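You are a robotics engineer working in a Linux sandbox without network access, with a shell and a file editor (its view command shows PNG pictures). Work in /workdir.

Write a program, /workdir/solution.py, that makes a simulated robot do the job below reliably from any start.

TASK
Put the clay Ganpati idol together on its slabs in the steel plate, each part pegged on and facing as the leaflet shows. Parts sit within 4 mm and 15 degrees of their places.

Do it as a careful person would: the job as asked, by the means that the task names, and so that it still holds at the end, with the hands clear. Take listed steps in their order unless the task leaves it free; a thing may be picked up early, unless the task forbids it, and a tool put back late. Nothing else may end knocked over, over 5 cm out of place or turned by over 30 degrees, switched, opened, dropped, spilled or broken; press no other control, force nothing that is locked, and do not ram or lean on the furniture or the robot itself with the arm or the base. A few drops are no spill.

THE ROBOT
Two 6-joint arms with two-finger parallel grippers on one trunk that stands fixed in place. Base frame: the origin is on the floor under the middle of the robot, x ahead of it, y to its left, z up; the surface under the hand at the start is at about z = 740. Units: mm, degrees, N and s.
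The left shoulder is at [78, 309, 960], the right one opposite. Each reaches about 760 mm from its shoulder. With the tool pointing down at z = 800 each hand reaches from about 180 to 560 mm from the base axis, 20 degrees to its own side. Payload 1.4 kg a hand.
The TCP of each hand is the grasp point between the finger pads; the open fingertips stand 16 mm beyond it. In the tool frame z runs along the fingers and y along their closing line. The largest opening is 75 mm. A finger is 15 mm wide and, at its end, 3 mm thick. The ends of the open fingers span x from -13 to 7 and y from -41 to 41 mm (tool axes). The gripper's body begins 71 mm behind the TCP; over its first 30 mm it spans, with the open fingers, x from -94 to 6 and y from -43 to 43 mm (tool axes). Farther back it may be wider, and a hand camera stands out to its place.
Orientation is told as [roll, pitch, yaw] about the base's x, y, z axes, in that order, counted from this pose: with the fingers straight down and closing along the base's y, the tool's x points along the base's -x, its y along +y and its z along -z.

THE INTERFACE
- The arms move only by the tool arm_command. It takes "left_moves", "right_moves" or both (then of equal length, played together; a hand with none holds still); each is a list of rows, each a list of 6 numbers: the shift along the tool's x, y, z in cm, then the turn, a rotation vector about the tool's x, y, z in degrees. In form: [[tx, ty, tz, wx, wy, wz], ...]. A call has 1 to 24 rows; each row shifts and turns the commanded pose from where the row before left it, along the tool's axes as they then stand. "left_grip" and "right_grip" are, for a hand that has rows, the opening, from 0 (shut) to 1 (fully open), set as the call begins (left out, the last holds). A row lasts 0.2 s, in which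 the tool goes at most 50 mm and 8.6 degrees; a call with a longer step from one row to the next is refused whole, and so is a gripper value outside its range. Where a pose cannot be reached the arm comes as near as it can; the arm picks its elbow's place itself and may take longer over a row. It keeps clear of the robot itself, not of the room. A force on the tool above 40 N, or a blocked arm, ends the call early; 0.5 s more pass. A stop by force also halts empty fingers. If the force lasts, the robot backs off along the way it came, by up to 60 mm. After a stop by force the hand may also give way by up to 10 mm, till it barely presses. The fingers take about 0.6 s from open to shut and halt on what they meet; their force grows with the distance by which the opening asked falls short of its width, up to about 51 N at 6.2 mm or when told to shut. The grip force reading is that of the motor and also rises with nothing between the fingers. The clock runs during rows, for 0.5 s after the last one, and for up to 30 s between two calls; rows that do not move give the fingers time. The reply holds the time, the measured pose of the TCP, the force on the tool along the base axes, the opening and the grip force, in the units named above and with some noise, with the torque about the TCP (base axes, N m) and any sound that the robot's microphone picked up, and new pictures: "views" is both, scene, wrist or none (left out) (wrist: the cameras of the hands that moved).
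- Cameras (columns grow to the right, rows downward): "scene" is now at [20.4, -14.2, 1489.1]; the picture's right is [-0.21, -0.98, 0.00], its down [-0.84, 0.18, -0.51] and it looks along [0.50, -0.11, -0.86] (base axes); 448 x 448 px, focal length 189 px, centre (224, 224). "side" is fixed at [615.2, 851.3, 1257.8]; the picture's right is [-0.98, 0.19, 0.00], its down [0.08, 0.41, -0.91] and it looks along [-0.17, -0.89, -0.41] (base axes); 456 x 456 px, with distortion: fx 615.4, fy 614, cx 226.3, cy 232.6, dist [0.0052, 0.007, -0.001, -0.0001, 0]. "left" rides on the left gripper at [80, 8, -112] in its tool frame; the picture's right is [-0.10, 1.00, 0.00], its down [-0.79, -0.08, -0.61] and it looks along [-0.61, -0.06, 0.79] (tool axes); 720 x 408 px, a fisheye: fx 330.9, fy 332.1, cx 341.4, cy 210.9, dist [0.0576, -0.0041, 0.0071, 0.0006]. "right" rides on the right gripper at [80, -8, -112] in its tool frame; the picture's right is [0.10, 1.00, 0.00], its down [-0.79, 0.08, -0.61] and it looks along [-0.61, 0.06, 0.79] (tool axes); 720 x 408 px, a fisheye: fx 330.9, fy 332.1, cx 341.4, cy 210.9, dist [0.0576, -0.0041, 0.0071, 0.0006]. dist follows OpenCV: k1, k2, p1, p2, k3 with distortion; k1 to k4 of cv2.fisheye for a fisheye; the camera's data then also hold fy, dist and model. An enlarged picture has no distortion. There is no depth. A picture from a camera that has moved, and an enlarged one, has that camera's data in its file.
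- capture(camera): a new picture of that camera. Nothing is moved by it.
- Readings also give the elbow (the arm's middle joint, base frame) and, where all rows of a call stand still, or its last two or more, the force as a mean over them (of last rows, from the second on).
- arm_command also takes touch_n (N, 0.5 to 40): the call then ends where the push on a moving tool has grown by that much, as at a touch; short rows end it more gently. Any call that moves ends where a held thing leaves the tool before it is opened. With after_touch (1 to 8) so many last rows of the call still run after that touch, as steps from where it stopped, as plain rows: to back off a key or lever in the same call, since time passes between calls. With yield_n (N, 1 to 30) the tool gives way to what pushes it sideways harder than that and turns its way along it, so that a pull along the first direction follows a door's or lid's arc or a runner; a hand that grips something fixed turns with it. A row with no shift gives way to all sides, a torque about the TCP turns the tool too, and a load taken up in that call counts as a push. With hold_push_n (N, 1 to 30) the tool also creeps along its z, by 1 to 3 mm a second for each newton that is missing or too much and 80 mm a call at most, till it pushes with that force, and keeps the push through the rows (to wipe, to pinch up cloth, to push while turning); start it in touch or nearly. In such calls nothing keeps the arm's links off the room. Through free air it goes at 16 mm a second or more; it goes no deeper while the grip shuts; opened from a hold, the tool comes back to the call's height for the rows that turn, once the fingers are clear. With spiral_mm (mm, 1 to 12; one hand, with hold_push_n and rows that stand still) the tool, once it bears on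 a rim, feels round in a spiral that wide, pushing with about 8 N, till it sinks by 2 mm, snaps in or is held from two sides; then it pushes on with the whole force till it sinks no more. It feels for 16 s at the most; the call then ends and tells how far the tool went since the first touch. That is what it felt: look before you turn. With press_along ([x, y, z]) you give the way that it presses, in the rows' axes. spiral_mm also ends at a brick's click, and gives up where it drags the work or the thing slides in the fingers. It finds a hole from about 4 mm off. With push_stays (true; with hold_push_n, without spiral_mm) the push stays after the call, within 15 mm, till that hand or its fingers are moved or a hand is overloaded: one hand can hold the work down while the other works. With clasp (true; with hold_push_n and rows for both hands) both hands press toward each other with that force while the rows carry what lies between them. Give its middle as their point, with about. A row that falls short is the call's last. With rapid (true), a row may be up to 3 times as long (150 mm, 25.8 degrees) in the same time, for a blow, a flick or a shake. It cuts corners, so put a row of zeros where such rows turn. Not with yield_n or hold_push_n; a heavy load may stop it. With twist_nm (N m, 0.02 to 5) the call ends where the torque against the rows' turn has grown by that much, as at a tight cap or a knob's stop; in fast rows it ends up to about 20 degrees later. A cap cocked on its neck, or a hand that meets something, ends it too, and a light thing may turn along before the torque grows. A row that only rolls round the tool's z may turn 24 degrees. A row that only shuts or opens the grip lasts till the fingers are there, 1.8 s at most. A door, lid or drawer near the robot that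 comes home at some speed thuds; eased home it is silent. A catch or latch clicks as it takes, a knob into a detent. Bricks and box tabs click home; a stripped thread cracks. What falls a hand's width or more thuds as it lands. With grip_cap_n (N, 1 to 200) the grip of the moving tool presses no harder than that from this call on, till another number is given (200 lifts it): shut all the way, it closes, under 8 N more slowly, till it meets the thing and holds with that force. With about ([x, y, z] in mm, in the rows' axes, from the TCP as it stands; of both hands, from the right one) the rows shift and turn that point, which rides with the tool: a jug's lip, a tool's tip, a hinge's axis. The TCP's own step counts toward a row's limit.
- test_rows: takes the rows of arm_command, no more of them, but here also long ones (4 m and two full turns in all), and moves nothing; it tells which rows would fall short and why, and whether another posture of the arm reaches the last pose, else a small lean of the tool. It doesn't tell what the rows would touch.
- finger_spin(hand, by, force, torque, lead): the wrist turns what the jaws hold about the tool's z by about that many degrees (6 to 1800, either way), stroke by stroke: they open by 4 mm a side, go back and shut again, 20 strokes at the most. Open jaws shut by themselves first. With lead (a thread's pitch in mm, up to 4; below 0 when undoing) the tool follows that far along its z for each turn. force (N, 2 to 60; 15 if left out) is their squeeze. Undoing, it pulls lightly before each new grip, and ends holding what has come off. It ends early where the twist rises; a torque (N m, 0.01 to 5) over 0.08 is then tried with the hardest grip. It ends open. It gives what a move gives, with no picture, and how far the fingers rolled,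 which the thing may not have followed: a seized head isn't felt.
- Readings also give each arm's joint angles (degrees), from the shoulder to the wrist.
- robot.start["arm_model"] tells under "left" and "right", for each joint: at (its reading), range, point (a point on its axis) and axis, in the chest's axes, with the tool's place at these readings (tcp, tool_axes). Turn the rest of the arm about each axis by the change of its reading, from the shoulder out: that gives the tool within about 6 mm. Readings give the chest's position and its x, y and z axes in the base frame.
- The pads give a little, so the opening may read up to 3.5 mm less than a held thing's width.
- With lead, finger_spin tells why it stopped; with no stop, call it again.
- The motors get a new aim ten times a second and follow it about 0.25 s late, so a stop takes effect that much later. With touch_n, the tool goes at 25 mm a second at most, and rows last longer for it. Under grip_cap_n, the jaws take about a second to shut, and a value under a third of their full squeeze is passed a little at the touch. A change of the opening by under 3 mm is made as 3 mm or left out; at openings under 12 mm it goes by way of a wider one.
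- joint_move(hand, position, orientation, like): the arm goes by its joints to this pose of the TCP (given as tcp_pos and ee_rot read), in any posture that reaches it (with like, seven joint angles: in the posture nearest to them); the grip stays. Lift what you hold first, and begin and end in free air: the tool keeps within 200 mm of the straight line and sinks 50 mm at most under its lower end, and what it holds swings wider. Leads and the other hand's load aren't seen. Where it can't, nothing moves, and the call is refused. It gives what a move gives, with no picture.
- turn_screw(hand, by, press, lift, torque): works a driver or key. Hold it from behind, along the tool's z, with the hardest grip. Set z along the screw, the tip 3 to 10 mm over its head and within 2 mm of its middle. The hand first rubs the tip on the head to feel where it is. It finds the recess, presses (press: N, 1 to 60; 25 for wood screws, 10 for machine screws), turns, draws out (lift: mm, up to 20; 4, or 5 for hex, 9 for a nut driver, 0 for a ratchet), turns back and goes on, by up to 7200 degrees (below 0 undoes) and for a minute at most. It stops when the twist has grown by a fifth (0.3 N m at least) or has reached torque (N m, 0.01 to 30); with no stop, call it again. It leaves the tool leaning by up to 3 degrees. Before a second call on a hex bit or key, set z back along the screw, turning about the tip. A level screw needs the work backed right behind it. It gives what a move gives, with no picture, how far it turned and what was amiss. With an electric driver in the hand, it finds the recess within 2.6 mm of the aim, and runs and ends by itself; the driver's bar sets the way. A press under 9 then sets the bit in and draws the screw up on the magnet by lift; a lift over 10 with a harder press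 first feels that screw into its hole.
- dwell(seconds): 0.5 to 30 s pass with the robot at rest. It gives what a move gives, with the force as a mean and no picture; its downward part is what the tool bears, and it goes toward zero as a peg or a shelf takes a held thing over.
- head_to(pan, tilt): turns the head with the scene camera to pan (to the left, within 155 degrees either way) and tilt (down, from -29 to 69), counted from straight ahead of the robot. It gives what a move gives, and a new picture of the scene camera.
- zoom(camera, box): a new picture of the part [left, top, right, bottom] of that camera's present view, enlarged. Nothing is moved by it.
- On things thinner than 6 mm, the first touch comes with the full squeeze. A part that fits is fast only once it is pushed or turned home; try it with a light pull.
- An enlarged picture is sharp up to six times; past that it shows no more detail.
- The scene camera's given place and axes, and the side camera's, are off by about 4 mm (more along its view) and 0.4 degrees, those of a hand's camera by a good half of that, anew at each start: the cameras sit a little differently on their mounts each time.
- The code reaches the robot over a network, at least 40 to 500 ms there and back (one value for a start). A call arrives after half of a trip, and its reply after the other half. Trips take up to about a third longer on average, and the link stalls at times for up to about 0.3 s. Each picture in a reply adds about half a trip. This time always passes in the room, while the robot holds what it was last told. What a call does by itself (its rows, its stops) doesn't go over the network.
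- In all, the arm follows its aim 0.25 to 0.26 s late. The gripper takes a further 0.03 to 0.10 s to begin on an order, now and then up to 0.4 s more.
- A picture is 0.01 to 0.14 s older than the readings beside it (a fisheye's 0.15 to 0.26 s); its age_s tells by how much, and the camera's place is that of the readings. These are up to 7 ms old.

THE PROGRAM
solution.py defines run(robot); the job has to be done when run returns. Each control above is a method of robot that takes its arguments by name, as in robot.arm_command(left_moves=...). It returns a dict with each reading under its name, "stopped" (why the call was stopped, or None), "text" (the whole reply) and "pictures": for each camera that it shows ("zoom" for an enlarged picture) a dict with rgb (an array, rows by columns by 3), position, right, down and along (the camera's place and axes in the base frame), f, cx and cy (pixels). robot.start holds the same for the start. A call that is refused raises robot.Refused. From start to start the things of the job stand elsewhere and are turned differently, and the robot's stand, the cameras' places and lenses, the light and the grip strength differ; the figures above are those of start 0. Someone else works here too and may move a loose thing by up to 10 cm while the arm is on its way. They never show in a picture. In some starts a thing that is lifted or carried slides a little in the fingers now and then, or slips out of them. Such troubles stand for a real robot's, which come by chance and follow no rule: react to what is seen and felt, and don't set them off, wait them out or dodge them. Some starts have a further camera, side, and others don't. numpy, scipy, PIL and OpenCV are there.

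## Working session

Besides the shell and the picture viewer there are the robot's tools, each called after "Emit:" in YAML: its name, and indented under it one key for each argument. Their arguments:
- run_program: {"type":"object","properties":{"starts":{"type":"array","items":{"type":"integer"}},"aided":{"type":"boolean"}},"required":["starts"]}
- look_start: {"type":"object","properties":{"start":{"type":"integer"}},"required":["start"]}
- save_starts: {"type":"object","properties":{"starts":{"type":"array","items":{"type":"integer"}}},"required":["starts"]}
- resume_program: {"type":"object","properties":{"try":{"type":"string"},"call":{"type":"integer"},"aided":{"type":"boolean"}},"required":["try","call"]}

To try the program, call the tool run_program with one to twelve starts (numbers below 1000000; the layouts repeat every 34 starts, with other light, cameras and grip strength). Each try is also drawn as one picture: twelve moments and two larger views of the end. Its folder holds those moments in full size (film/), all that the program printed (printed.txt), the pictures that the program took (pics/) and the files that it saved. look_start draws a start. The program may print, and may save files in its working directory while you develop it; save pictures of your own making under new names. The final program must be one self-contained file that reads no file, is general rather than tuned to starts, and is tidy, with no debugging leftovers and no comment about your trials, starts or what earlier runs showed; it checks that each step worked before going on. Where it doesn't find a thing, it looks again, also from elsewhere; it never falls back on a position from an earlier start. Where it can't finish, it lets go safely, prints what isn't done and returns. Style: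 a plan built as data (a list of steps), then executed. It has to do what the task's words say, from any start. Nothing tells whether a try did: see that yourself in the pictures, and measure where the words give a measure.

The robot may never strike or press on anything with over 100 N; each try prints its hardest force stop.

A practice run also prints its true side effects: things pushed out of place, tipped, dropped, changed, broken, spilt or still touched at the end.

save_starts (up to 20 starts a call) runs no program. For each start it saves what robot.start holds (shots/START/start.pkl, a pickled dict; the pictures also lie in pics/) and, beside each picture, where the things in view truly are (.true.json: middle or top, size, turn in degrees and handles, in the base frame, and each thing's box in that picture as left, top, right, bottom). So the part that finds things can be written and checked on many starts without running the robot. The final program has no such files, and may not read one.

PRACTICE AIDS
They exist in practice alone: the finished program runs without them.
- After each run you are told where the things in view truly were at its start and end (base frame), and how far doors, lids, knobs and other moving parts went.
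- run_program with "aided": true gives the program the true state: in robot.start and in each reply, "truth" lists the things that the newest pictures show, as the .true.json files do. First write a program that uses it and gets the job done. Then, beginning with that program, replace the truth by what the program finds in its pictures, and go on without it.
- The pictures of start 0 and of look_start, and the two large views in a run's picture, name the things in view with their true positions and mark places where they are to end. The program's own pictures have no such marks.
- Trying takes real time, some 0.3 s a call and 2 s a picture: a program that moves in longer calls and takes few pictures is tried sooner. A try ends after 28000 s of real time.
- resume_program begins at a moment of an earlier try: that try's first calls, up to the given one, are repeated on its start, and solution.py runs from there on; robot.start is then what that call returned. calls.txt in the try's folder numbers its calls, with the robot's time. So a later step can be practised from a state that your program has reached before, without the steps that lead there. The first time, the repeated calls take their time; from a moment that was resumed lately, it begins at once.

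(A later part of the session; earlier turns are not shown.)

```bash
cd /workdir; ls; ls runs | tail -30; wc -l src/*.py
```

```text
build.py
dev
mk.py
pics
runs
shots
solution.py
src
src_017
src_018
src_020
start0
tmp
016_start9
017_start0
017_start13
017_start4
017_start5
017_start6
017_start9
018_start1
018_start10
018_start14
018_start2
018_start7
018_start8
019_start8
020_start35
020_start36
020_start37
020_start42
020_start44
020_start48
020_start49
020_start51
021_start69
021_start70
021_start71
021_start72
021_start76
021_start77
021_start80
021_start83
   122 src/10_geometry.py
   115 src/20_kinematics.py
    91 src/30_camera.py
   174 src/40_solids.py
   128 src/42_shapes.py
    67 src/43_parts.py
    69 src/44_outlines.py
   179 src/46_fit.py
   156 src/48_survey.py
   125 src/49_recognise.py
    86 src/50_pegs.py
   235 src/52_room.py
   222 src/54_grasps.py
   216 src/60_arm.py
   188 src/62_routes.py
   126 src/70_moving.py
   256 src/72_looking.py
   164 src/74_handling.py
   139 src/75_seating.py
   162 src/76_job.py
   418 src/99_weights.py
  3438 total
```

```bash
cd /workdir; cat src/74_handling.py
```

```text
# ======================================================================== taking, leaving and passing parts

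GRIP, FIRM_GRIP = 20, 48
SLIPS = [(0 * Y, 7), (0 * Y, 18), *((sign * swing, 9) for swing in (14 * Y, 30 * Y, 15 * Z, 15 * X, 50 * Y, 75 * Y)
                                    for sign in (1, -1))]


class Handler:
    """Takes parts and lets them go."""

    def __init__(self, rig, scout):
        self.rig, self.scout = rig, scout

    @property
    def room(self):
        return self.rig.room

    def sight(self, arm, piece, earlier, reach, needed=True):
        """Fits a piece anew to a picture from where the arm stands; earlier views tell how deep it lies in that."""
        arm.settle()
        views = close_ups(piece, [*earlier, arm.look(piece.centre, 1.15 * piece.radius + 22)])
        hiding = [*self.room.pieces(piece), *(post for post in self.room.furniture if post.half[0] < 15)]
        drift = loosely(np.eye(4), piece.centre, 0.5, reach / 2.5)
        chain = (*drift, *loosely(piece.T, piece.centre, 2, 1))
        shots = [Shot(view, () if view is views[-1] else (*drift, *loosely(view.T, piece.centre, 0, 0.7)),
                      {piece: (piece.solid, chain)}, hiding) for view in views]
        slide(shots[-1:], drift[1], reach)
        fit(shots)
        share = agreement(shots[-1:], piece)[0]
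        log('sighted', round(share, 2), (end_of(chain) - piece.T)[:3, 3], rotvec((end_of(chain) @ inv(piece.T))[:3, :3]))  # dev
        keep('sight', shots)  # dev
        if share < 0.45:
            if needed:
                raise Trouble('it is not where it was seen')
            return earlier
        piece.T = end_of(chain)
        return [shot.view for shot in shots]

    def grasp(self, arm, piece, grasp, width, views):
        """Shuts the fingers on a piece, so that it lies at grasp in the tool's axes."""
        goal, opening = piece.T @ inv(grasp), width + TO_TAKE
        self.rig.approach(arm, goal, -self.rig.stand_off(arm, goal, piece, opening) * goal[:3, 2], opening)
        start = arm.tool
        try:
            for back, step, reach in ((18, 11, 7), (0, 5, 3)):
                views = self.sight(arm, piece, views, reach, needed=not arm.other.load)
                goal = piece.T @ inv(grasp)
                if arm.creep(backed(goal, back), goal[:3, 2], step, 1.0 + back / 10, give=5) > 3.5:
                    raise Trouble('the fingers met something on their way')
            arm.wait(3, grip=0, grip_cap_n=GRIP)
            arm.wait(2)
            log('gripped', round(width, 1), arm.gap, arm.reply[arm.hand + '_finger_force'], (arm.tool - goal)[:3, 3])  # dev
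            if not (6 if piece.kind is HALO else max(width - 8, 1.5)) < arm.gap < width + 4:
                arm.wait(1, grip=opening)
                raise Trouble('the fingers did not close on it as they should')
        except Trouble:
            self.withdraw(arm, -arm.tool[:3, 2], (arm.tool - start)[:3, 3] @ arm.tool[:3, 2])
            raise
        held = inv(arm.tool) @ piece.T
        arm.load = Piece(piece.kind, squared(piece.kind, shifted(held, (grasp - held)[1, 3] * Y)))
        arm.load.sure = True
        if piece.kind is HALO:
            arm.wait(2, grip=0, grip_cap_n=FIRM_GRIP)

    def withdraw(self, arm, way, distance, careful=14):
        """Moves the tool straight off, gently at first."""
        tool = arm.tool
        for _ in range(2):
            arm.recover_aim()
            try:
                arm.creep(shifted(tool, min(careful, distance) * way), way, 3.5, give=8)
                if distance > careful:
                    arm.steer(shifted(tool, distance * way))
                return
            except OutOfReach:
                self.rig.step_aside(arm.other)

    def pick(self, arm, piece, grasp, width, views):
        way = self.room.way_out(piece)
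        if views[-1].hand != arm.hand:
            views = self.sight_from_afar(arm, piece, views)
        self.grasp(arm, piece, grasp, width, views)
        self.room.loose.remove(piece)
        pegged = piece.kind is HALO or self.room.in_plate(piece.centre)
        self.withdraw(arm, way, LIFT[2], 18 if pegged else 8)
        if self.see_load(arm) > 6:
            arm.load.sure = False

    def sight_from_afar(self, arm, piece, views):
        """Brings a piece that the other arm's camera has seen into this arm's reckoning."""
        self.scout.take_vantage(arm, piece.centre, [piece], views)
        return self.sight(arm, piece, views, 12)

    def see_load(self, arm):
        """Finds how the load lies between the fingers; tells by how many mm it has slid.

        The halo's disc is seen edge-on, which tells nothing."""
        arm.settle()
        if arm.gap < 1.5:
            raise Trouble('it has slipped out of the fingers')
        load, tool, fits = arm.load, arm.tool, []
        if load.kind is HALO and abs(load.T[1, 1]) > 0.95:
            return 0.0
        view = close_ups(arm.held, [arm.look(arm.held.centre, 1.15 * load.radius + 22)])[0]
        for swing, reach in SLIPS:
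            chain = (tool, *loosely(turned(load.T, swing, PINCH), PINCH, (4, 9, 4), (reach / 2.3, 1, reach / 2.3)))
            shots = [Shot(view, (), {load: (load.solid, chain)})]
            slide(shots, chain[2], (reach, 0, reach))
            fit(shots, (4, 3, 2, 1.3, 0.9))
            found, length = agreement(shots, load)
            share = found * min(length / 40, 1)
            fits.append((share - 0.14 * bool(fits) - norm(swing) / 600, share, length, inv(tool) @ end_of(chain), shots))
            if fits[-1][0] > 0.76:
                break
        _, share, length, T, shots = max(fits, key=lambda entry: entry[0])
        log('load', len(fits), round(share, 2), (T - load.T)[:3, 3], rotvec((T @ inv(load.T))[:3, :3]), arm.gap)  # dev
        keep('load', shots)  # dev
        if share < 0.4:
            load.sure = length < 40
            return 0.0 if load.sure else np.inf
        slid = norm(apply(T, load.solid.points) - apply(load.T, load.solid.points)).mean()
        load.T, load.sure = T, True
        return slid

    def release(self, arm):
        """Opens the fingers as wide as suits what stands round them; gives the piece as they leave it."""
        piece, openings = arm.held, np.clip(arm.gap + 1.5 + np.array([TO_LEAVE, 10, 14, 19]), 12.5, OPEN)
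        q = arm.solve(backed(arm.tool, np.array([0, 6, 14, 24, 36])))[0]
        obstacles = [piece, *self.room.obstacles(), *arm.other.obstacles()[1:4]]
        gaps = [np.minimum(arm.leeway(q, opening, obstacles), 5).sum() for opening in openings]
        arm.load, piece.share, piece.sure = None, 0.9, True
        arm.wait(2, grip=openings[np.argmax(gaps)])
        return piece

    def back_off(self, arm, piece):
        self.withdraw(arm, -arm.tool[:3, 2], self.rig.stand_off(arm, arm.tool, piece, arm.gap))

    def put_down(self, arm, tool):
        rest = tool @ arm.load.T
        self.rig.approach(arm, tool, LIFT)
        self.see_load(arm)
        tool = rest @ inv(arm.load.T)
        arm.steer(shifted(tool, 14 * Z))
        depth = 5 if arm.load.sure else 15
        left = arm.creep(shifted(tool, -depth * Z), -Z, 2, guided=depth + 8, give=4) - depth
        log('put down', left)  # dev
        if left > 11 and arm.load.sure:
            self.withdraw(arm, Z, LIFT[2] - left)
            raise Trouble('something lies where it was to rest')
        piece = self.release(arm)
        piece.T = set_down(piece.kind, piece.T, self.room.levels)
        self.room.loose.append(piece)
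        self.back_off(arm, piece)

    def hand_over(self, giver, tool, grasp, width):
        taker = giver.other
        self.rig.step_aside(taker)
        self.rig.travel(giver, giver.solve(tool)[0])
        self.see_load(giver)
        piece = giver.held
        views = self.sight_from_afar(taker, piece, [giver.look(piece.centre, 1.15 * piece.radius + 22)])
        self.grasp(taker, piece, grasp, width, views)
        self.back_off(giver, self.release(giver))
        self.see_load(taker)
```

```bash
cd /workdir; cat src/75_seating.py src/76_job.py
```

```text
# ======================================================================== putting a part on its peg

SEARCH = [(0, 0, 0), (0, 0, 0), (2, 0, 0), (-2, 0, 0), (0, 2, 0), (0, -2, 0)]
FEEL = 0.85 * np.sqrt(np.arange(8))[:, None] * bearing(137.5 * np.arange(8), 0)


class Seating:
    """Puts the part that an arm holds on the peg of a step, while the other arm's camera watches.

    While it is wary, it stops at pictures that leave a doubt. swing is by how much the part's turn between the
    fingers may be off."""

    def __init__(self, handler, step, arm, tool, wary):
        self.handler, self.rig, self.room, self.step, self.arm = handler, handler.rig, handler.room, step, arm
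        seats = seat_choices(step.kind, self.room.seat(step))[0][:, 0]
        self.turn = inv(seats[0]) @ seats[norm(rotvec((inv(seats) @ tool @ arm.load.T)[:, :3, :3])).argmin()]
        self.wary, self.swing = wary, 4.0

    @property
    def seat(self):
        return self.room.seat(self.step) @ self.turn

    @property
    def foot(self):
        return apply(self.seat, self.step.kind.hole)

    @property
    def hole(self):
        """The part's hole in the tool's axes."""
        return apply(self.arm.load.T, self.step.kind.hole)

    @property
    def out(self):
        return -self.room.seat(self.step)[:3, :3] @ self.step.kind.way_in

    def tool(self, height=0.0):
        """The tool's pose with the part at a height over its seat."""
        return shifted(self.seat @ inv(self.arm.load.T), height * self.out)

    def misfit(self):
        """How far the held part's hole lies over its peg's foot, and beside the peg."""
        off = apply(self.arm.tool, self.hole) - self.foot
        return off @ self.out, norm(np.cross(off, self.out))

    def carry_out(self):
        arm, handler, step, clear = self.arm, self.handler, self.step, self.step.length + 25
        if step.kind is HALO:
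            self.show()
        self.rig.approach(arm, self.tool(), clear * self.out)
        if handler.see_load(arm) > 3.5 and self.wary:
            raise Trouble('it has slid in the fingers')
        width, heights = (24, (25, 45, 65)) if step.kind is HALO else (7, (5, step.length + 5))
        self.post_watcher(self.tool(), width, heights)
        self.observe(8)
        arm.steer(self.tool(clear))
        try:
            if not any(self.lower(frame(self.out, X) @ offset) for offset in SEARCH):
                raise Upset('it does not go onto its peg')
        except Trouble:
            if arm.gap > 1.5:
                handler.withdraw(arm, self.out, clear - self.misfit()[0])
            raise
        if step.on in STEPS:
            self.straighten()
        self.room.seated[step.name] = piece = handler.release(arm)
        handler.back_off(arm, piece)
        piece.share = self.observe(3)
        self.room.level()

    def show(self):
        """Holds the halo up beside the idol, which hides its foot at the seat, to learn how it hangs in the fingers."""
        arm = self.arm
        shifts = [(ahead, SIDE[arm.hand] * aside, 50) for aside in (115, 90, -115) for ahead in (0, -35, 30)]
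        for tool in shifted(self.tool(), np.array(shifts)):
            q, margin = arm.solve(tool[None])
            if margin[0] > 3 and arm.allowed(q)[0] and arm.leeway(q, OPEN, self.room.obstacles(), True, arm.load)[0] > 6:
                self.rig.approach(arm, tool, 0 * Z)
                self.post_watcher(tool, 24, (0, 50, 100), 300)
                if min(self.observe(8), self.observe(3)) > 0.55:
                    self.swing = 0.25
                return

    def post_watcher(self, tool, width, heights, nearest=190):
        """Brings the other camera to see the part's foot along the fingers' closing line, which their own can't."""
        def dislike(ways, _):
            return 5 * (1 - (ways @ tool[:3, 1]) ** 2) + 2 * (ways @ self.out) ** 2

        arm = self.arm
        ring = width * bearing(np.arange(0, 360, 90), 0) @ frame(self.out, tool[:3, 1]).T
        points = np.concatenate([apply(tool, self.hole) + height * self.out + ring for height in heights])
        holder = [*arm.obstacles(tool)[:4], *arm.obstacles(backed(tool, 1.4 * STAND_OFF))[:4]]
        self.rig.visit(arm.other, self.rig.vantages(arm.other, points, (nearest, 540), (6, 72), dislike,
                                                    keep_off=holder, floor=TABLE + 45))

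    def observe(self, reach):
        """Fits the idol and the part to a picture from each hand; gives the part's share."""
        arm, name = self.arm, self.step.name
        arm.settle()
        part = arm.held if arm.load else self.room.seated[name]
        centre = (self.foot + part.centre) / 2
        radius = max(norm(part.centre - centre) + part.radius + 8, 72)
        views = [hand.look(centre, radius, 2.6 if radius < 90 else 2) for hand in (arm, arm.other)]
        shares = self.handler.scout.fit_idol(views, self.foot, reach, [name], arm if arm.load else None, self.swing)
        log('shares', shares['load' if arm.load else name][0], shares[self.step.on][0],  # dev
            np.array(self.misfit() if arm.load else self.room.astray(self.step, self.room.seated[name])))  # dev
        if arm.load and self.wary and is_gone(*shares[self.step.on]):
            raise Upset(f'the {self.step.on} cannot be made out')
        return shares['load' if arm.load else name][0]

    def lower(self, offset):
        """One try to slide the part onto its peg; tells whether it is so far on that it may be let go."""
        arm, length, down = self.arm, self.step.length, -self.out
        above = self.misfit()[0] > length + 7
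        arm.creep(self.tool(length + 7), down if above else -down, 6 if above else 3, 1.5, give=8, point=self.hole)
        if self.observe(3) < 0.35 and self.wary:
            raise Trouble('it does not lie in the fingers as it did')
        if arm.solve(np.array([self.tool(), self.tool(length)]))[1].min() < 1:
            raise OutOfReach('the arm cannot hold it square to its seat')
        left = arm.creep(shifted(self.tool(-1), offset), down, 2.2, 0.8, length + 2.5, point=self.hole,
                         feel=FEEL @ frame(down, X).T)
        log('lowered', left - 1)  # dev
        for give in (7, 11, None):
            self.observe(3)
            height, beside = self.misfit()
            if not (give and 2.2 < height < length - 2 and beside < 3.5):
                return height < (3 if self.step.kind is TRUNK else length - 5) and beside < 5
            arm.creep(self.tool(-1), down, 2.2, guided=length + 10, give=give, point=self.hole)

    def straighten(self):
        """Leads the part round with the one that bears it, if that has turned on its own peg."""
        arm, bearer = self.arm, self.room.seated[self.step.on]
        yaw = rotvec((bearer.T @ inv(self.room.place(STEPS[self.step.on])))[:3, :3])[2]
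        straight = turned(bearer.T, -yaw * Z, apply(bearer.T, bearer.kind.hole))
        goal, middle = self.room.seat(self.step, straight) @ self.turn @ inv(arm.load.T), arm.load.centre
        move = apply(goal, middle) - apply(self.tool(), middle)
        if norm(move) > 1.3 and arm.solve(goal)[1] > 1:
            log('straighten', yaw, move)  # dev
            arm.creep(goal, unit(move), 1.5, give=5, point=middle)
            self.observe(3)
# ======================================================================== the job

PATIENCE = 8
TIME_LIMIT = 14000
ALLOWED = 4.0, 15.0


class Job:
    """Works through the plan, and takes up again what has come undone."""

    def __init__(self, robot):
        self.rig = Rig(robot)
        self.scout = Scout(self.rig)
        self.handler = Handler(self.rig, self.scout)
        self.planner, self.upset = None, False
        self.setbacks, self.seatings, self.tried = Counter(), Counter(), {step.name: [] for step in PLAN}

    @property
    def room(self):
        return self.rig.room

    @property
    def holder(self):
        return next((arm for arm in self.rig.arms if arm.load), None)

    def prepare(self):
        """Finds the things and calibrates the arms; tells whether that worked."""
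        for _ in range(3):
            with self.caught('getting ready'):
                self.scout.survey()
                self.scout.calibrate()
                return True
        return False

    def next_step(self):
        """The first step still to do whose peg is there, as long as patience and time last."""
        seated, in_time = self.room.seated, max(arm.reply['t'] for arm in self.rig.arms) < TIME_LIMIT
        return next((step for step in PLAN if step.name not in seated and step.on in seated
                     and self.setbacks[step.name] < PATIENCE and in_time), None)

    def assemble(self):
        """Carries out the steps, and sets down a part that is left in a hand."""
        self.setbacks.clear()
        while step := self.next_step():
            keep('state', self, step)  # dev
            with self.caught(step.name):
                self.advance(step)
        for _ in range(4):
            with self.caught('putting it back'):
                if self.holder:
                    self.move_on(None)

    @contextlib.contextmanager
    def caught(self, name):
        """Counts a trouble against a step, and brings the arms into a known state."""
        try:
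            yield
        except (Trouble, self.rig.robot.Refused) as trouble:
            print(f'{name}: {trouble}')
            log('TROUBLE', name, trouble)  # dev
            self.setbacks[name] += PATIENCE if isinstance(trouble, Lost) else 1
            self.upset |= isinstance(trouble, Upset)
            for arm in self.rig.arms:
                arm.recover_aim()
                arm.wait(1)
                if arm.load and arm.gap < 1.5:
                    self.room.loose.append(Piece(arm.load.kind, set_down(arm.load.kind, arm.held.T, self.room.levels)))
                    self.upset |= bool(self.room.in_plate(arm.held.centre, 60))
                    arm.load = None

    def advance(self, step):
        """Takes the step's part one stage further on its way to its seat."""
        self.setbacks[step.name] += 0.3
        if self.upset:
            self.upset = False
            self.audit(list(self.room.seated))
        elif self.holder:
            self.move_on(step)
        else:
            self.fetch(step)

    def fetch(self, step):
        """Takes the step's part, or else a part that keeps the hands from it."""
        piece, views = self.scout.find(step.kind, self.room.seat(step)[:3, 3])
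        if self.sits(step, piece):
            self.room.loose.remove(piece)
            self.room.seated[step.name] = piece
            return
        planner = Planner(self.rig.arms, self.room, step, piece, self.tried[step.name], self.setbacks[step.name] > 3)
        choice = planner.first_grasp()
        if not choice and (hindrance := planner.hindrance()):
            piece, views = self.scout.find(hindrance[0].kind, hindrance[0].centre)
            its_step = next(other for other in PLAN if other.kind is piece.kind)
            planner = Planner(self.rig.arms, self.room, its_step, piece, self.tried[its_step.name], keep_off=hindrance[1])
            choice = planner.first_grasp()
        if not choice:
            raise Trouble('there is no way to take it')
        arm, grasp, width = choice
        log('PICK', piece.kind.shape.__name__, arm.hand, round(width), round(angle((piece.T @ inv(grasp))[:3, 2], -Z)))  # dev
        self.planner = planner
        self.tried[planner.step.name].append(grasp)
        self.handler.pick(arm, piece, grasp, width, views)

    def move_on(self, step):
        """Seats the held part, passes it to the other hand, or sets it down."""
        arm, planner = self.holder, self.planner
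        if planner.step is not step and planner.keep_off is None:
            planner.keep_off = []
        route = planner.onward(arm) or Route(0, 0, 'rest', planner.lying @ inv(arm.load.T))
        if route.action == 'rest':
            self.handler.put_down(arm, route.tool)
        elif route.action == 'pass':
            self.handler.hand_over(arm, route.tool, route.onward, route.width)
        else:
            Seating(self.handler, step, arm, route.tool, self.setbacks[step.name] < 4).carry_out()
            self.seatings[step.name] += 1
            for arm in self.rig.arms:
                arm.barred = arm.barred[:0]
            piece = self.room.seated[step.name]
            if piece.share < 0.5 or not self.sits(step, piece):
                self.audit([step.name], strict=True)

    def sits(self, step, piece, strict=True):
        """Whether a piece is at the step's place; if strict, well within what is allowed at its first two seatings."""
        bears = any(other.on == step.name for other in PLAN)
        bounds = (2.6 if bears else 3.2, 11) if strict and self.seatings[step.name] < 3 else ALLOWED
        return np.less(self.room.astray(step, piece), bounds).all()

    def audit(self, names, strict=False):
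        """Looks at the idol closely; of the named parts, those count as loose again that are gone or sit askew."""
        seated, shares = self.room.seated, self.scout.review(names)
        log('AUDIT', *(f'{step.name} {shares[step.name][0]:.2f} {np.array(self.room.astray(step, seated[step.name]))};'  # dev
                       for step in PLAN if step.name in names))  # dev
        for step in PLAN:
            if step.name in seated and (step.name in names or step.on not in seated):
                piece, gone = seated[step.name], is_gone(*shares[step.name]) or step.on not in seated
                laden = any(other.on == step.name and other.name in seated for other in PLAN)
                piece.share = shares[step.name][0]
                if gone or not (laden or self.sits(step, piece, strict)):
                    print(f'{step.name}: it does not sit as it should')
                    log('TROUBLE', step.name, 'unseated', gone)  # dev
                    piece.sure = not gone
                    self.room.loose.append(seated.pop(step.name))

    def undone(self):
        seated = self.room.seated
        return [step.name for step in PLAN if step.name not in seated or not self.sits(step, seated[step.name], False)]


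def run(robot):
    job = Job(robot)
    if job.prepare():
        for _ in range(3):
            job.assemble()
            with job.caught('checking the idol'):
                job.audit(list(job.room.seated))
                if len(job.room.seated) > len(PLAN):
                    break
    for arm in job.rig.arms:
        with job.caught('taking the hands away'):
            job.rig.step_aside(arm)
    print('Not done: ' + ', '.join(job.undone()) if job.undone() else 'The idol is put together.')
```

```bash
cd /workdir; cat src/60_arm.py src/70_moving.py
```

```text
# ======================================================================== driving one arm

STILL = [0.0] * 6
FRICTION = np.array([0.19, 0.4, 0.26, 0.22, 0.25, 0.25])
SOFTNESS = np.array([0.46, 0.46, 0.4, 4.6, 4.0, 4.0])
CLAY_DENSITY = 1.8e-6
PARKED = np.array([100, -10, 105, 75, 0, 0.0])


def stations_along(poses, mm):
    """Poses, a row apart, that lead through the given ones at so many mm a row, easing in and out."""
    poses = np.array(poses)
    steps = inv(poses[:-1]) @ poses[1:]
    way = np.cumsum(np.r_[0, np.maximum(norm(steps[:, :3, 3]) / mm, norm(rotvec(steps[:, :3, :3])) / min(7.8, mm / 4))])
    for count in itertools.count(1):
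        speeds = np.minimum(0.4 * np.minimum(np.arange(count) + 1, count - np.arange(count)), 1)
        if speeds.sum() >= way[-1]:
            places = np.interp(np.cumsum(speeds[:-1]) / speeds.sum() * way[-1], way, np.arange(len(poses)))
            return [*(between(poses[int(at)], poses[int(at) + 1], at % 1) for at in places), poses[-1]]


def rows_to(aim, stations):
    """The rows that lead from an aim through stations, rounded as the robot takes them, and the aim they end at."""
    rows = []
    for station in stations:
        step = inv(aim) @ station
        rows.append(np.round(np.r_[step[:3, 3] / 10, rotvec(step[:3, :3])], 2))
        aim = aim @ pose(turn(rows[-1][3:]), 10 * rows[-1][:3])
    return [row.tolist() for row in rows], aim


class Arm:
    """One arm, moved in true joint angles and true poses.

    aim is the pose that its motors were last told, load the piece that it holds, told in the tool's axes."""

    def __init__(self, robot, hand):
        self.robot, self.hand = robot, hand
        self.lens = View.of(robot.start['pictures'][hand])
        self.aim, self.aim_known = read_pose(robot.start, hand), False
        self.model = ArmModel(hand, inv(self.aim) @ self.lens.T)
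        self.other, self.load, self.barred = None, None, np.zeros((0, 6))
        self.note(robot.start)

    def note(self, reply):
        self.reply, self.motors = reply, ik(self.hand, read_pose(reply, self.hand))[0]
        self.gap = reply[self.hand + '_finger_gap']
        self.force = np.array(reply.get(self.hand + '_mean force', reply[self.hand + '_ft_force']))
        return reply

    @property
    def lag(self):
        return ik(self.hand, self.aim)[0] - self.motors

    @property
    def posture(self):
        return self.motors + sag(self.hand, self.motors) + backlash(self.lag)

    @property
    def q(self):
        return self.posture + self.model.zeros

    @property
    def tool(self):
        return self.model.tool(self.q)

    @property
    def held(self):
        return Piece(self.load.kind, self.tool @ self.load.T)

    def solve(self, T):
        """True joint angles for tool poses, and their margin from the limits and from postures that were refused."""
        q, margin = self.model.solve(T)
        return q, np.minimum(margin, norm(q[..., None, :] - self.barred).min(-1, initial=100) - 8)

    def leeway(self, q, gap, obstacles, fine=True, load=None):
        """How far the fingers and a load keep from obstacles; gaps count the less the farther up the arm they lie."""
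        links, fingers = self.model.links(q), finger_balls(gap, fine)
        if load:
            fingers = np.r_[fingers, carried(load.T, balls_round(load.solid, load.radius / 40 if fine else 6))]
        return np.min([clearance(obstacles, carried(links[6], fingers), ROOMY),
                       clearance(obstacles, carried(links[6], wrist_balls(fine)), 2 * ROOMY + 5) / 2 - 2.2,
                       clearance(obstacles, link_balls(links), 3 * ROOMY + 6) / 3 - 2], 0)

    def allowed(self, q):
        """Whether the hand keeps off the robot's body and its own upper arm."""
        links = self.model.links(q)
        hand = carried(links[6], np.r_[finger_balls(60, False), wrist_balls(False)])
        upper_arm = limb(apply(inv(links[1]), hand[..., :3]), (0, 0, 0, 38), (0, 0, 264, 38))
        return (np.minimum(robot_body(hand[..., :3]), upper_arm) > hand[..., 3]).all(-1)

    def obstacles(self, T=None):
        """What the other arm has to keep clear of, as this one stands or with its tool at T; the load comes last."""
        links = self.model.links(self.q if T is None else self.model.solve(T)[0])
        return [Balls(np.r_[link_balls(links), carried(links[6], WRIST_MOTORS)] + [0, 0, 0, 20]),
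                *hand_bodies(links[6], self.gap),
                *([Piece(self.load.kind, links[6] @ self.load.T)] if self.load else [])]

    def call(self, rows, grip=None, **options):
        if grip is not None:
            options[self.hand + '_grip'] = float(np.clip(grip / 75, 0, 1))
        return self.note(self.robot.arm_command(**{self.hand + '_moves': rows}, **options))

    def wait(self, rows=3, **options):
        return self.call([STILL] * rows, **options)

    def recover_aim(self):
        """After a stop the robot keeps an aim of its own; telling it the pose that it has makes the aim known."""
        if not self.aim_known:
            reply = self.wait(1)
            try:
                self.note(self.robot.joint_move(hand=self.hand, position=reply[self.hand + '_tcp_pos'],
                                                orientation=reply[self.hand + '_ee_rot']))
            except self.robot.Refused:
                return
            self.aim, self.aim_known = read_pose(reply, self.hand), True

    def send(self, aims, mm=40, test=False):
        """Leads the motors' aim through the poses; a stop on the way is a trouble."""
        stations = stations_along([self.aim, *aims], mm)
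        for first in range(0, len(stations), 24):
            rows, aim = rows_to(self.aim, stations[first:first + 24])
            if test:
                self.test(rows, stations[first:first + 24])
            reply = self.call(rows)
            if reply['stopped'] or 'out of reach' in reply['text']:
                self.aim, self.aim_known = fk(self.hand, self.motors), False
                if reply['stopped']:
                    self.wait(6, grip=0 if self.load else None)
                    raise Upset(f'the {self.hand} arm {reply["stopped"]}')
                raise OutOfReach(f'the {self.hand} arm fell short')
            self.aim = aim

    def test(self, rows, stations):
        """Raises OutOfReach, and bars that posture from now on, if one of the rows would fall short."""
        text = self.robot.test_rows(**{self.hand + '_moves': rows})['text']
        if 'every row is in reach' not in text:
            number = re.search(r'row (\d+)', text)
            motors = ik(self.hand, stations[min(int(number[1]), len(rows)) - 1 if number else -1])[0]
            self.barred = np.r_[self.barred, [motors + sag(self.hand, motors) + self.model.zeros]]
            raise OutOfReach(f'the {self.hand} arm cannot go that way')

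    def aim_for(self, q, lead=0.0):
        """The aim that brings the arm to true joint angles, although its soft joints give way to a load."""
        motors = self.model.motors(q) + lead
        if self.load:
            weight = 6, apply(self.load.T, self.load.solid.centroid), CLAY_DENSITY * self.load.solid.volume
            motors -= SOFTNESS * gravity(self.hand, motors, [weight])
        return fk(self.hand, np.clip(motors, LIMITS[:, 0] + 0.4, LIMITS[:, 1] - 0.4))

    def follow(self, path, mm):
        """Goes through true joint angles (n, 6)."""
        self.send(self.aim_for(np.asarray(path)), mm, test=True)

    def steer(self, T, mm=14, since=None, bias=0.0):
        """A straight step to a true pose. The aim leads each joint that is to move by what its friction takes."""
        q = self.model.solve(T)[0]
        lead = FRICTION * np.tanh(3 * (q - (self.q if since is None else since)) / FRICTION)
        self.send([self.aim_for(q, lead + bias)], mm)

    def creep(self, goal, way, step, within=np.inf, guided=0.0, give=3.5, point=0 * Z, feel=()):
        """Goes along a line to a goal in short steps, till it trails by give; tells how far short of it the tool is.

        A point of the tool gets within so many mm of its line before the goal, or before a last stretch on which
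        something guides it. Held up at the mouth of that stretch, it tries the sideways shifts in feel."""
        def on_line(short):
            return shifted(goal, -short * way)

        told, bias, waits, feel = (goal - self.tool)[:3, 3] @ way, np.zeros(6), 0, list(feel)
        for count in range(70):
            off = apply(goal, point) - apply(self.tool, point)
            left, aside = off @ way, norm(np.cross(off, way))
            keep('creep', left, aside, left - told, self.force)  # dev
            free = left > guided - 3.5 or not guided
            linger = free and left < guided + 1 and aside > within and waits < 6
            if left - told > give:
                if free and feel:
                    self.steer(shifted(on_line(told), feel.pop(0)), 1.5, None, bias)
                    continue
                self.steer(shifted(self.tool, 0.5 * way), 2, self.model.solve(shifted(self.tool, 0.5 * way))[0])
                break
            if left < 0.7 and not linger:
                break
            if count and free:
                bias += 0.2 * (self.model.solve(on_line(left))[0] - self.q)
            since = None if free else self.model.solve(on_line(told))[0]
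            waits += linger
            told -= 0 if linger else min(step, left - guided if left > guided + 1 else left)
            self.steer(on_line(told), max(step / 2, 1), since, bias)
        return left

    def settle(self):
        """Waits till the arm is at rest."""
        for _ in range(4):
            before = self.tool
            self.wait(2)
            if norm((self.tool - before)[:3, 3]) < 0.6:
                break

    def look(self, centre, radius, scale=None):
        """An enlarged picture of a ball round a point, at so many pixels a mm if that is given."""
        view = enlarge(self.robot, self.hand, self.lens.at(self.tool @ self.model.mount), centre, radius)
        self.motors = ik(self.hand, view.T @ inv(self.model.nominal_mount))[0]
        view = view.at(self.tool @ self.model.mount)
        view.hand = self.hand
        view.hidden_by = hand_bodies(self.tool, self.gap)[1:] + hand_bodies(self.other.tool, self.other.gap)
        return view.facing(centre, radius, scale) if scale else view


def enlarge(robot, camera, lens, centre, radius):
    height, width = lens.rgb.shape[:2]
    uv = lens.project(centre)
    half = int(np.clip(radius * lens.scale(centre), width / 12, height / 2))
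    left, top = (int(np.clip(middle - half, 0, size - 2 * half)) for middle, size in zip(uv, (width, height)))
    return View.of(robot.zoom(camera=camera, box=[left, top, left + 2 * half, top + 2 * half])['pictures']['zoom'])
# ======================================================================== moving both arms about the room

OVERHEAD = TABLE + 75
OPEN = 75.0


def lowest(tools, load=None):
    """The height of the lowest point of a hand and its load."""
    balls = np.r_[finger_balls(OPEN, False), wrist_balls(False)]
    if load:
        balls = np.r_[balls, carried(load.T, balls_round(load.solid, 6))]
    return (tools[..., 2, :3] @ balls[:, :3].T - balls[:, 3]).min(-1) + tools[..., 2, 3]


class Rig:
    """Both arms and their ways through the room. doubt is by how much the room and the hands may yet be off."""

    def __init__(self, robot):
        self.robot, self.arms, self.doubt = robot, [Arm(robot, hand) for hand in HANDS], 0
        self.arms[0].other, self.arms[1].other = self.arms[::-1]
        self.room = Room(pose(p=(470, 0, TABLE)), [], [Box.standing((650, 0), (1000, 3000), 0, TABLE + 175)])

    def obstacles(self, arm):
        return [Padded(thing, self.doubt) for thing in self.room.obstacles() + arm.other.obstacles()]

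    def way(self, arm, goal):
        """The corners of a way to joint angles. Only near its ends may it come low or close to things."""
        def free(q):
            links = arm.model.links(q)
            same, margin = arm.solve(links[6])
            apart = links[6][:, None, :3, 3] - tools[:, :3, 3]
            near_end = norm((q[:, None] - ends) * EFFORT).min(1) < 6
            good = (norm(same - q) < 1) & (near_end | (margin > least_margin) & arm.allowed(q))
            good &= norm((links[4][:, :3, 3] - SHOULDER[arm.hand])[:, :2]) > 90
            good &= lowest(links[6], arm.load) > np.minimum((lows + 0.6 * norm(apart[..., :2])).min(1), OVERHEAD)
            if arm.load:
                good &= near_end | self.room.on_table(links[6][:, :3, 3])
            need, doubtful = np.minimum((gaps + 0.15 * norm(apart)).min(1), 9), np.flatnonzero(good)
            for fine in (False, True):
                doubtful = doubtful[arm.leeway(q[doubtful], arm.gap, obstacles, fine, arm.load) < need[doubtful]]
            good[doubtful] = False
            return good

        obstacles, ends = self.obstacles(arm), np.array([arm.q, goal])
        tools = arm.model.tool(ends)
        gaps, lows = arm.leeway(ends, arm.gap, obstacles, True, arm.load) - 0.3, lowest(tools, arm.load) - 3
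        least_margin = min(2.5, arm.solve(tools)[1].min() - 0.2)
        raised = [arm.solve(np.array([shifted(backed(tool, back), up * Z) for back, up in
                                      ((0, 50), (50, 0), (0, 140), (50, 50), (110, 60), (50, 140))])) for tool in tools]
        return find_path(*ends, free, [q[margin > 3] for q, margin in raised])

    def travel(self, arm, goal, opening=None, right_of_way=True):
        """Takes an arm to joint angles, with its fingers no wider on the way than they are to be there."""
        if opening is not None and opening < arm.gap - 2:
            arm.wait(1, grip=opening)
        for _ in range(4):
            arm.recover_aim()
            corners = self.way(arm, goal)
            if corners is None:
                if not (right_of_way and self.step_aside(arm.other)):
                    break
                continue
            try:
                for start, end in zip(corners, corners[1:]):
                    arm.follow(joint_line(start, end), 30 if arm.load else 42)
            except OutOfReach:
                continue
            if opening is not None and opening > arm.gap + 2:
                arm.wait(1, grip=opening)
            return
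        arm.barred = np.r_[arm.barred, [goal]]
        raise OutOfReach(f'the {arm.hand} arm finds no way')

    def step_aside(self, arm):
        """Parks an arm if it is empty and not parked yet; tells whether it did."""
        if arm.load or abs(arm.q[0]) > 90:
            return False
        self.travel(arm, PARKED * [SIDE[arm.hand], 1, 1, 1, 1, 1], right_of_way=False)
        return True

    def stand_off(self, arm, tool, piece, gap):
        """How far behind a pose the fingers are clear of the piece that they hold there, as far as there is room."""
        deepest = apply(inv(tool) @ piece.T, piece.solid.points)[:, 2].min()
        backs = np.linspace(STAND_OFF, max(30 - deepest, STAND_OFF), 5)
        q, margin = arm.solve(backed(tool, backs[1:]))
        good = (margin > 2) & arm.allowed(q) & (arm.leeway(q, gap, self.room.obstacles(piece)) > 2)
        return backs[np.argmin(np.r_[good, False])]

    def approach(self, arm, tool, away, opening=None):
        """Brings a tool to a shift away from a pose, with the other arm out of the way from there on."""
        q = arm.solve(np.array([shifted(tool, away), tool, backed(tool, STAND_OFF)]))[0]
        if arm.leeway(q, OPEN, arm.other.obstacles(), False, arm.load).min() < ROOMY - 1:
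            self.step_aside(arm.other)
        self.travel(arm, q[0], opening)

    def vantages(self, arm, points, ranges, elevations, dislike, unseen=(), keep_off=(), floor=OVERHEAD):
        """Joint angles from which an arm's camera has points in sight, the best first. Unseen pieces hide nothing."""
        count = 12000
        ways = bearing(RANDOM.uniform(0, 360, count), RANDOM.uniform(*elevations, count))
        distances = RANDOM.uniform(*ranges, count)
        eyes = points.mean(0) + ways * distances[:, None]
        axes = frame(-ways, RANDOM.normal(size=ways.shape)) @ rot(X, -RANDOM.uniform(10, 18, count))
        tools = pose(axes, eyes) @ inv(arm.model.mount)
        q, margin = arm.solve(tools)
        costs = dislike(ways, q) + distances / 100 + norm((q - arm.q) * EFFORT) / 80
        good = np.flatnonzero(margin > 4)
        good, obstacles, free = good[lowest(tools[good]) > floor], [*self.obstacles(arm), *keep_off], []
        for batch in np.array_split(good[np.argsort(costs[good])], 1 + len(good) // 300):
            if len(free) < 80:
                free += list(batch[arm.allowed(q[batch]) & (arm.leeway(q[batch], OPEN, obstacles, False) > 8)])
        good = np.array(free[:150], int)
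        sights = points[:, None] + (eyes[good, None] - points)[:, :, None] * np.geomspace(0.03, 0.9, 20)[:, None]
        hiding = [*self.room.furniture, *self.room.pieces(*unseen), *arm.other.obstacles()[:4], *keep_off]
        hidden = clearance(hiding, np.pad(sights, [(0, 0)] * 3 + [(0, 1)]), 2) < 0.5
        return q[good[np.argsort(costs[good] + 8 * hidden.mean(1))]]

    def visit(self, arm, postures):
        """Takes an arm to the first of some postures that it can get to, and lets it come to rest."""
        for q in postures[:4]:
            try:
                self.travel(arm, q, OPEN)
            except OutOfReach:
                continue
            arm.settle()
            return
        raise OutOfReach(f'the {arm.hand} camera cannot get there')
```

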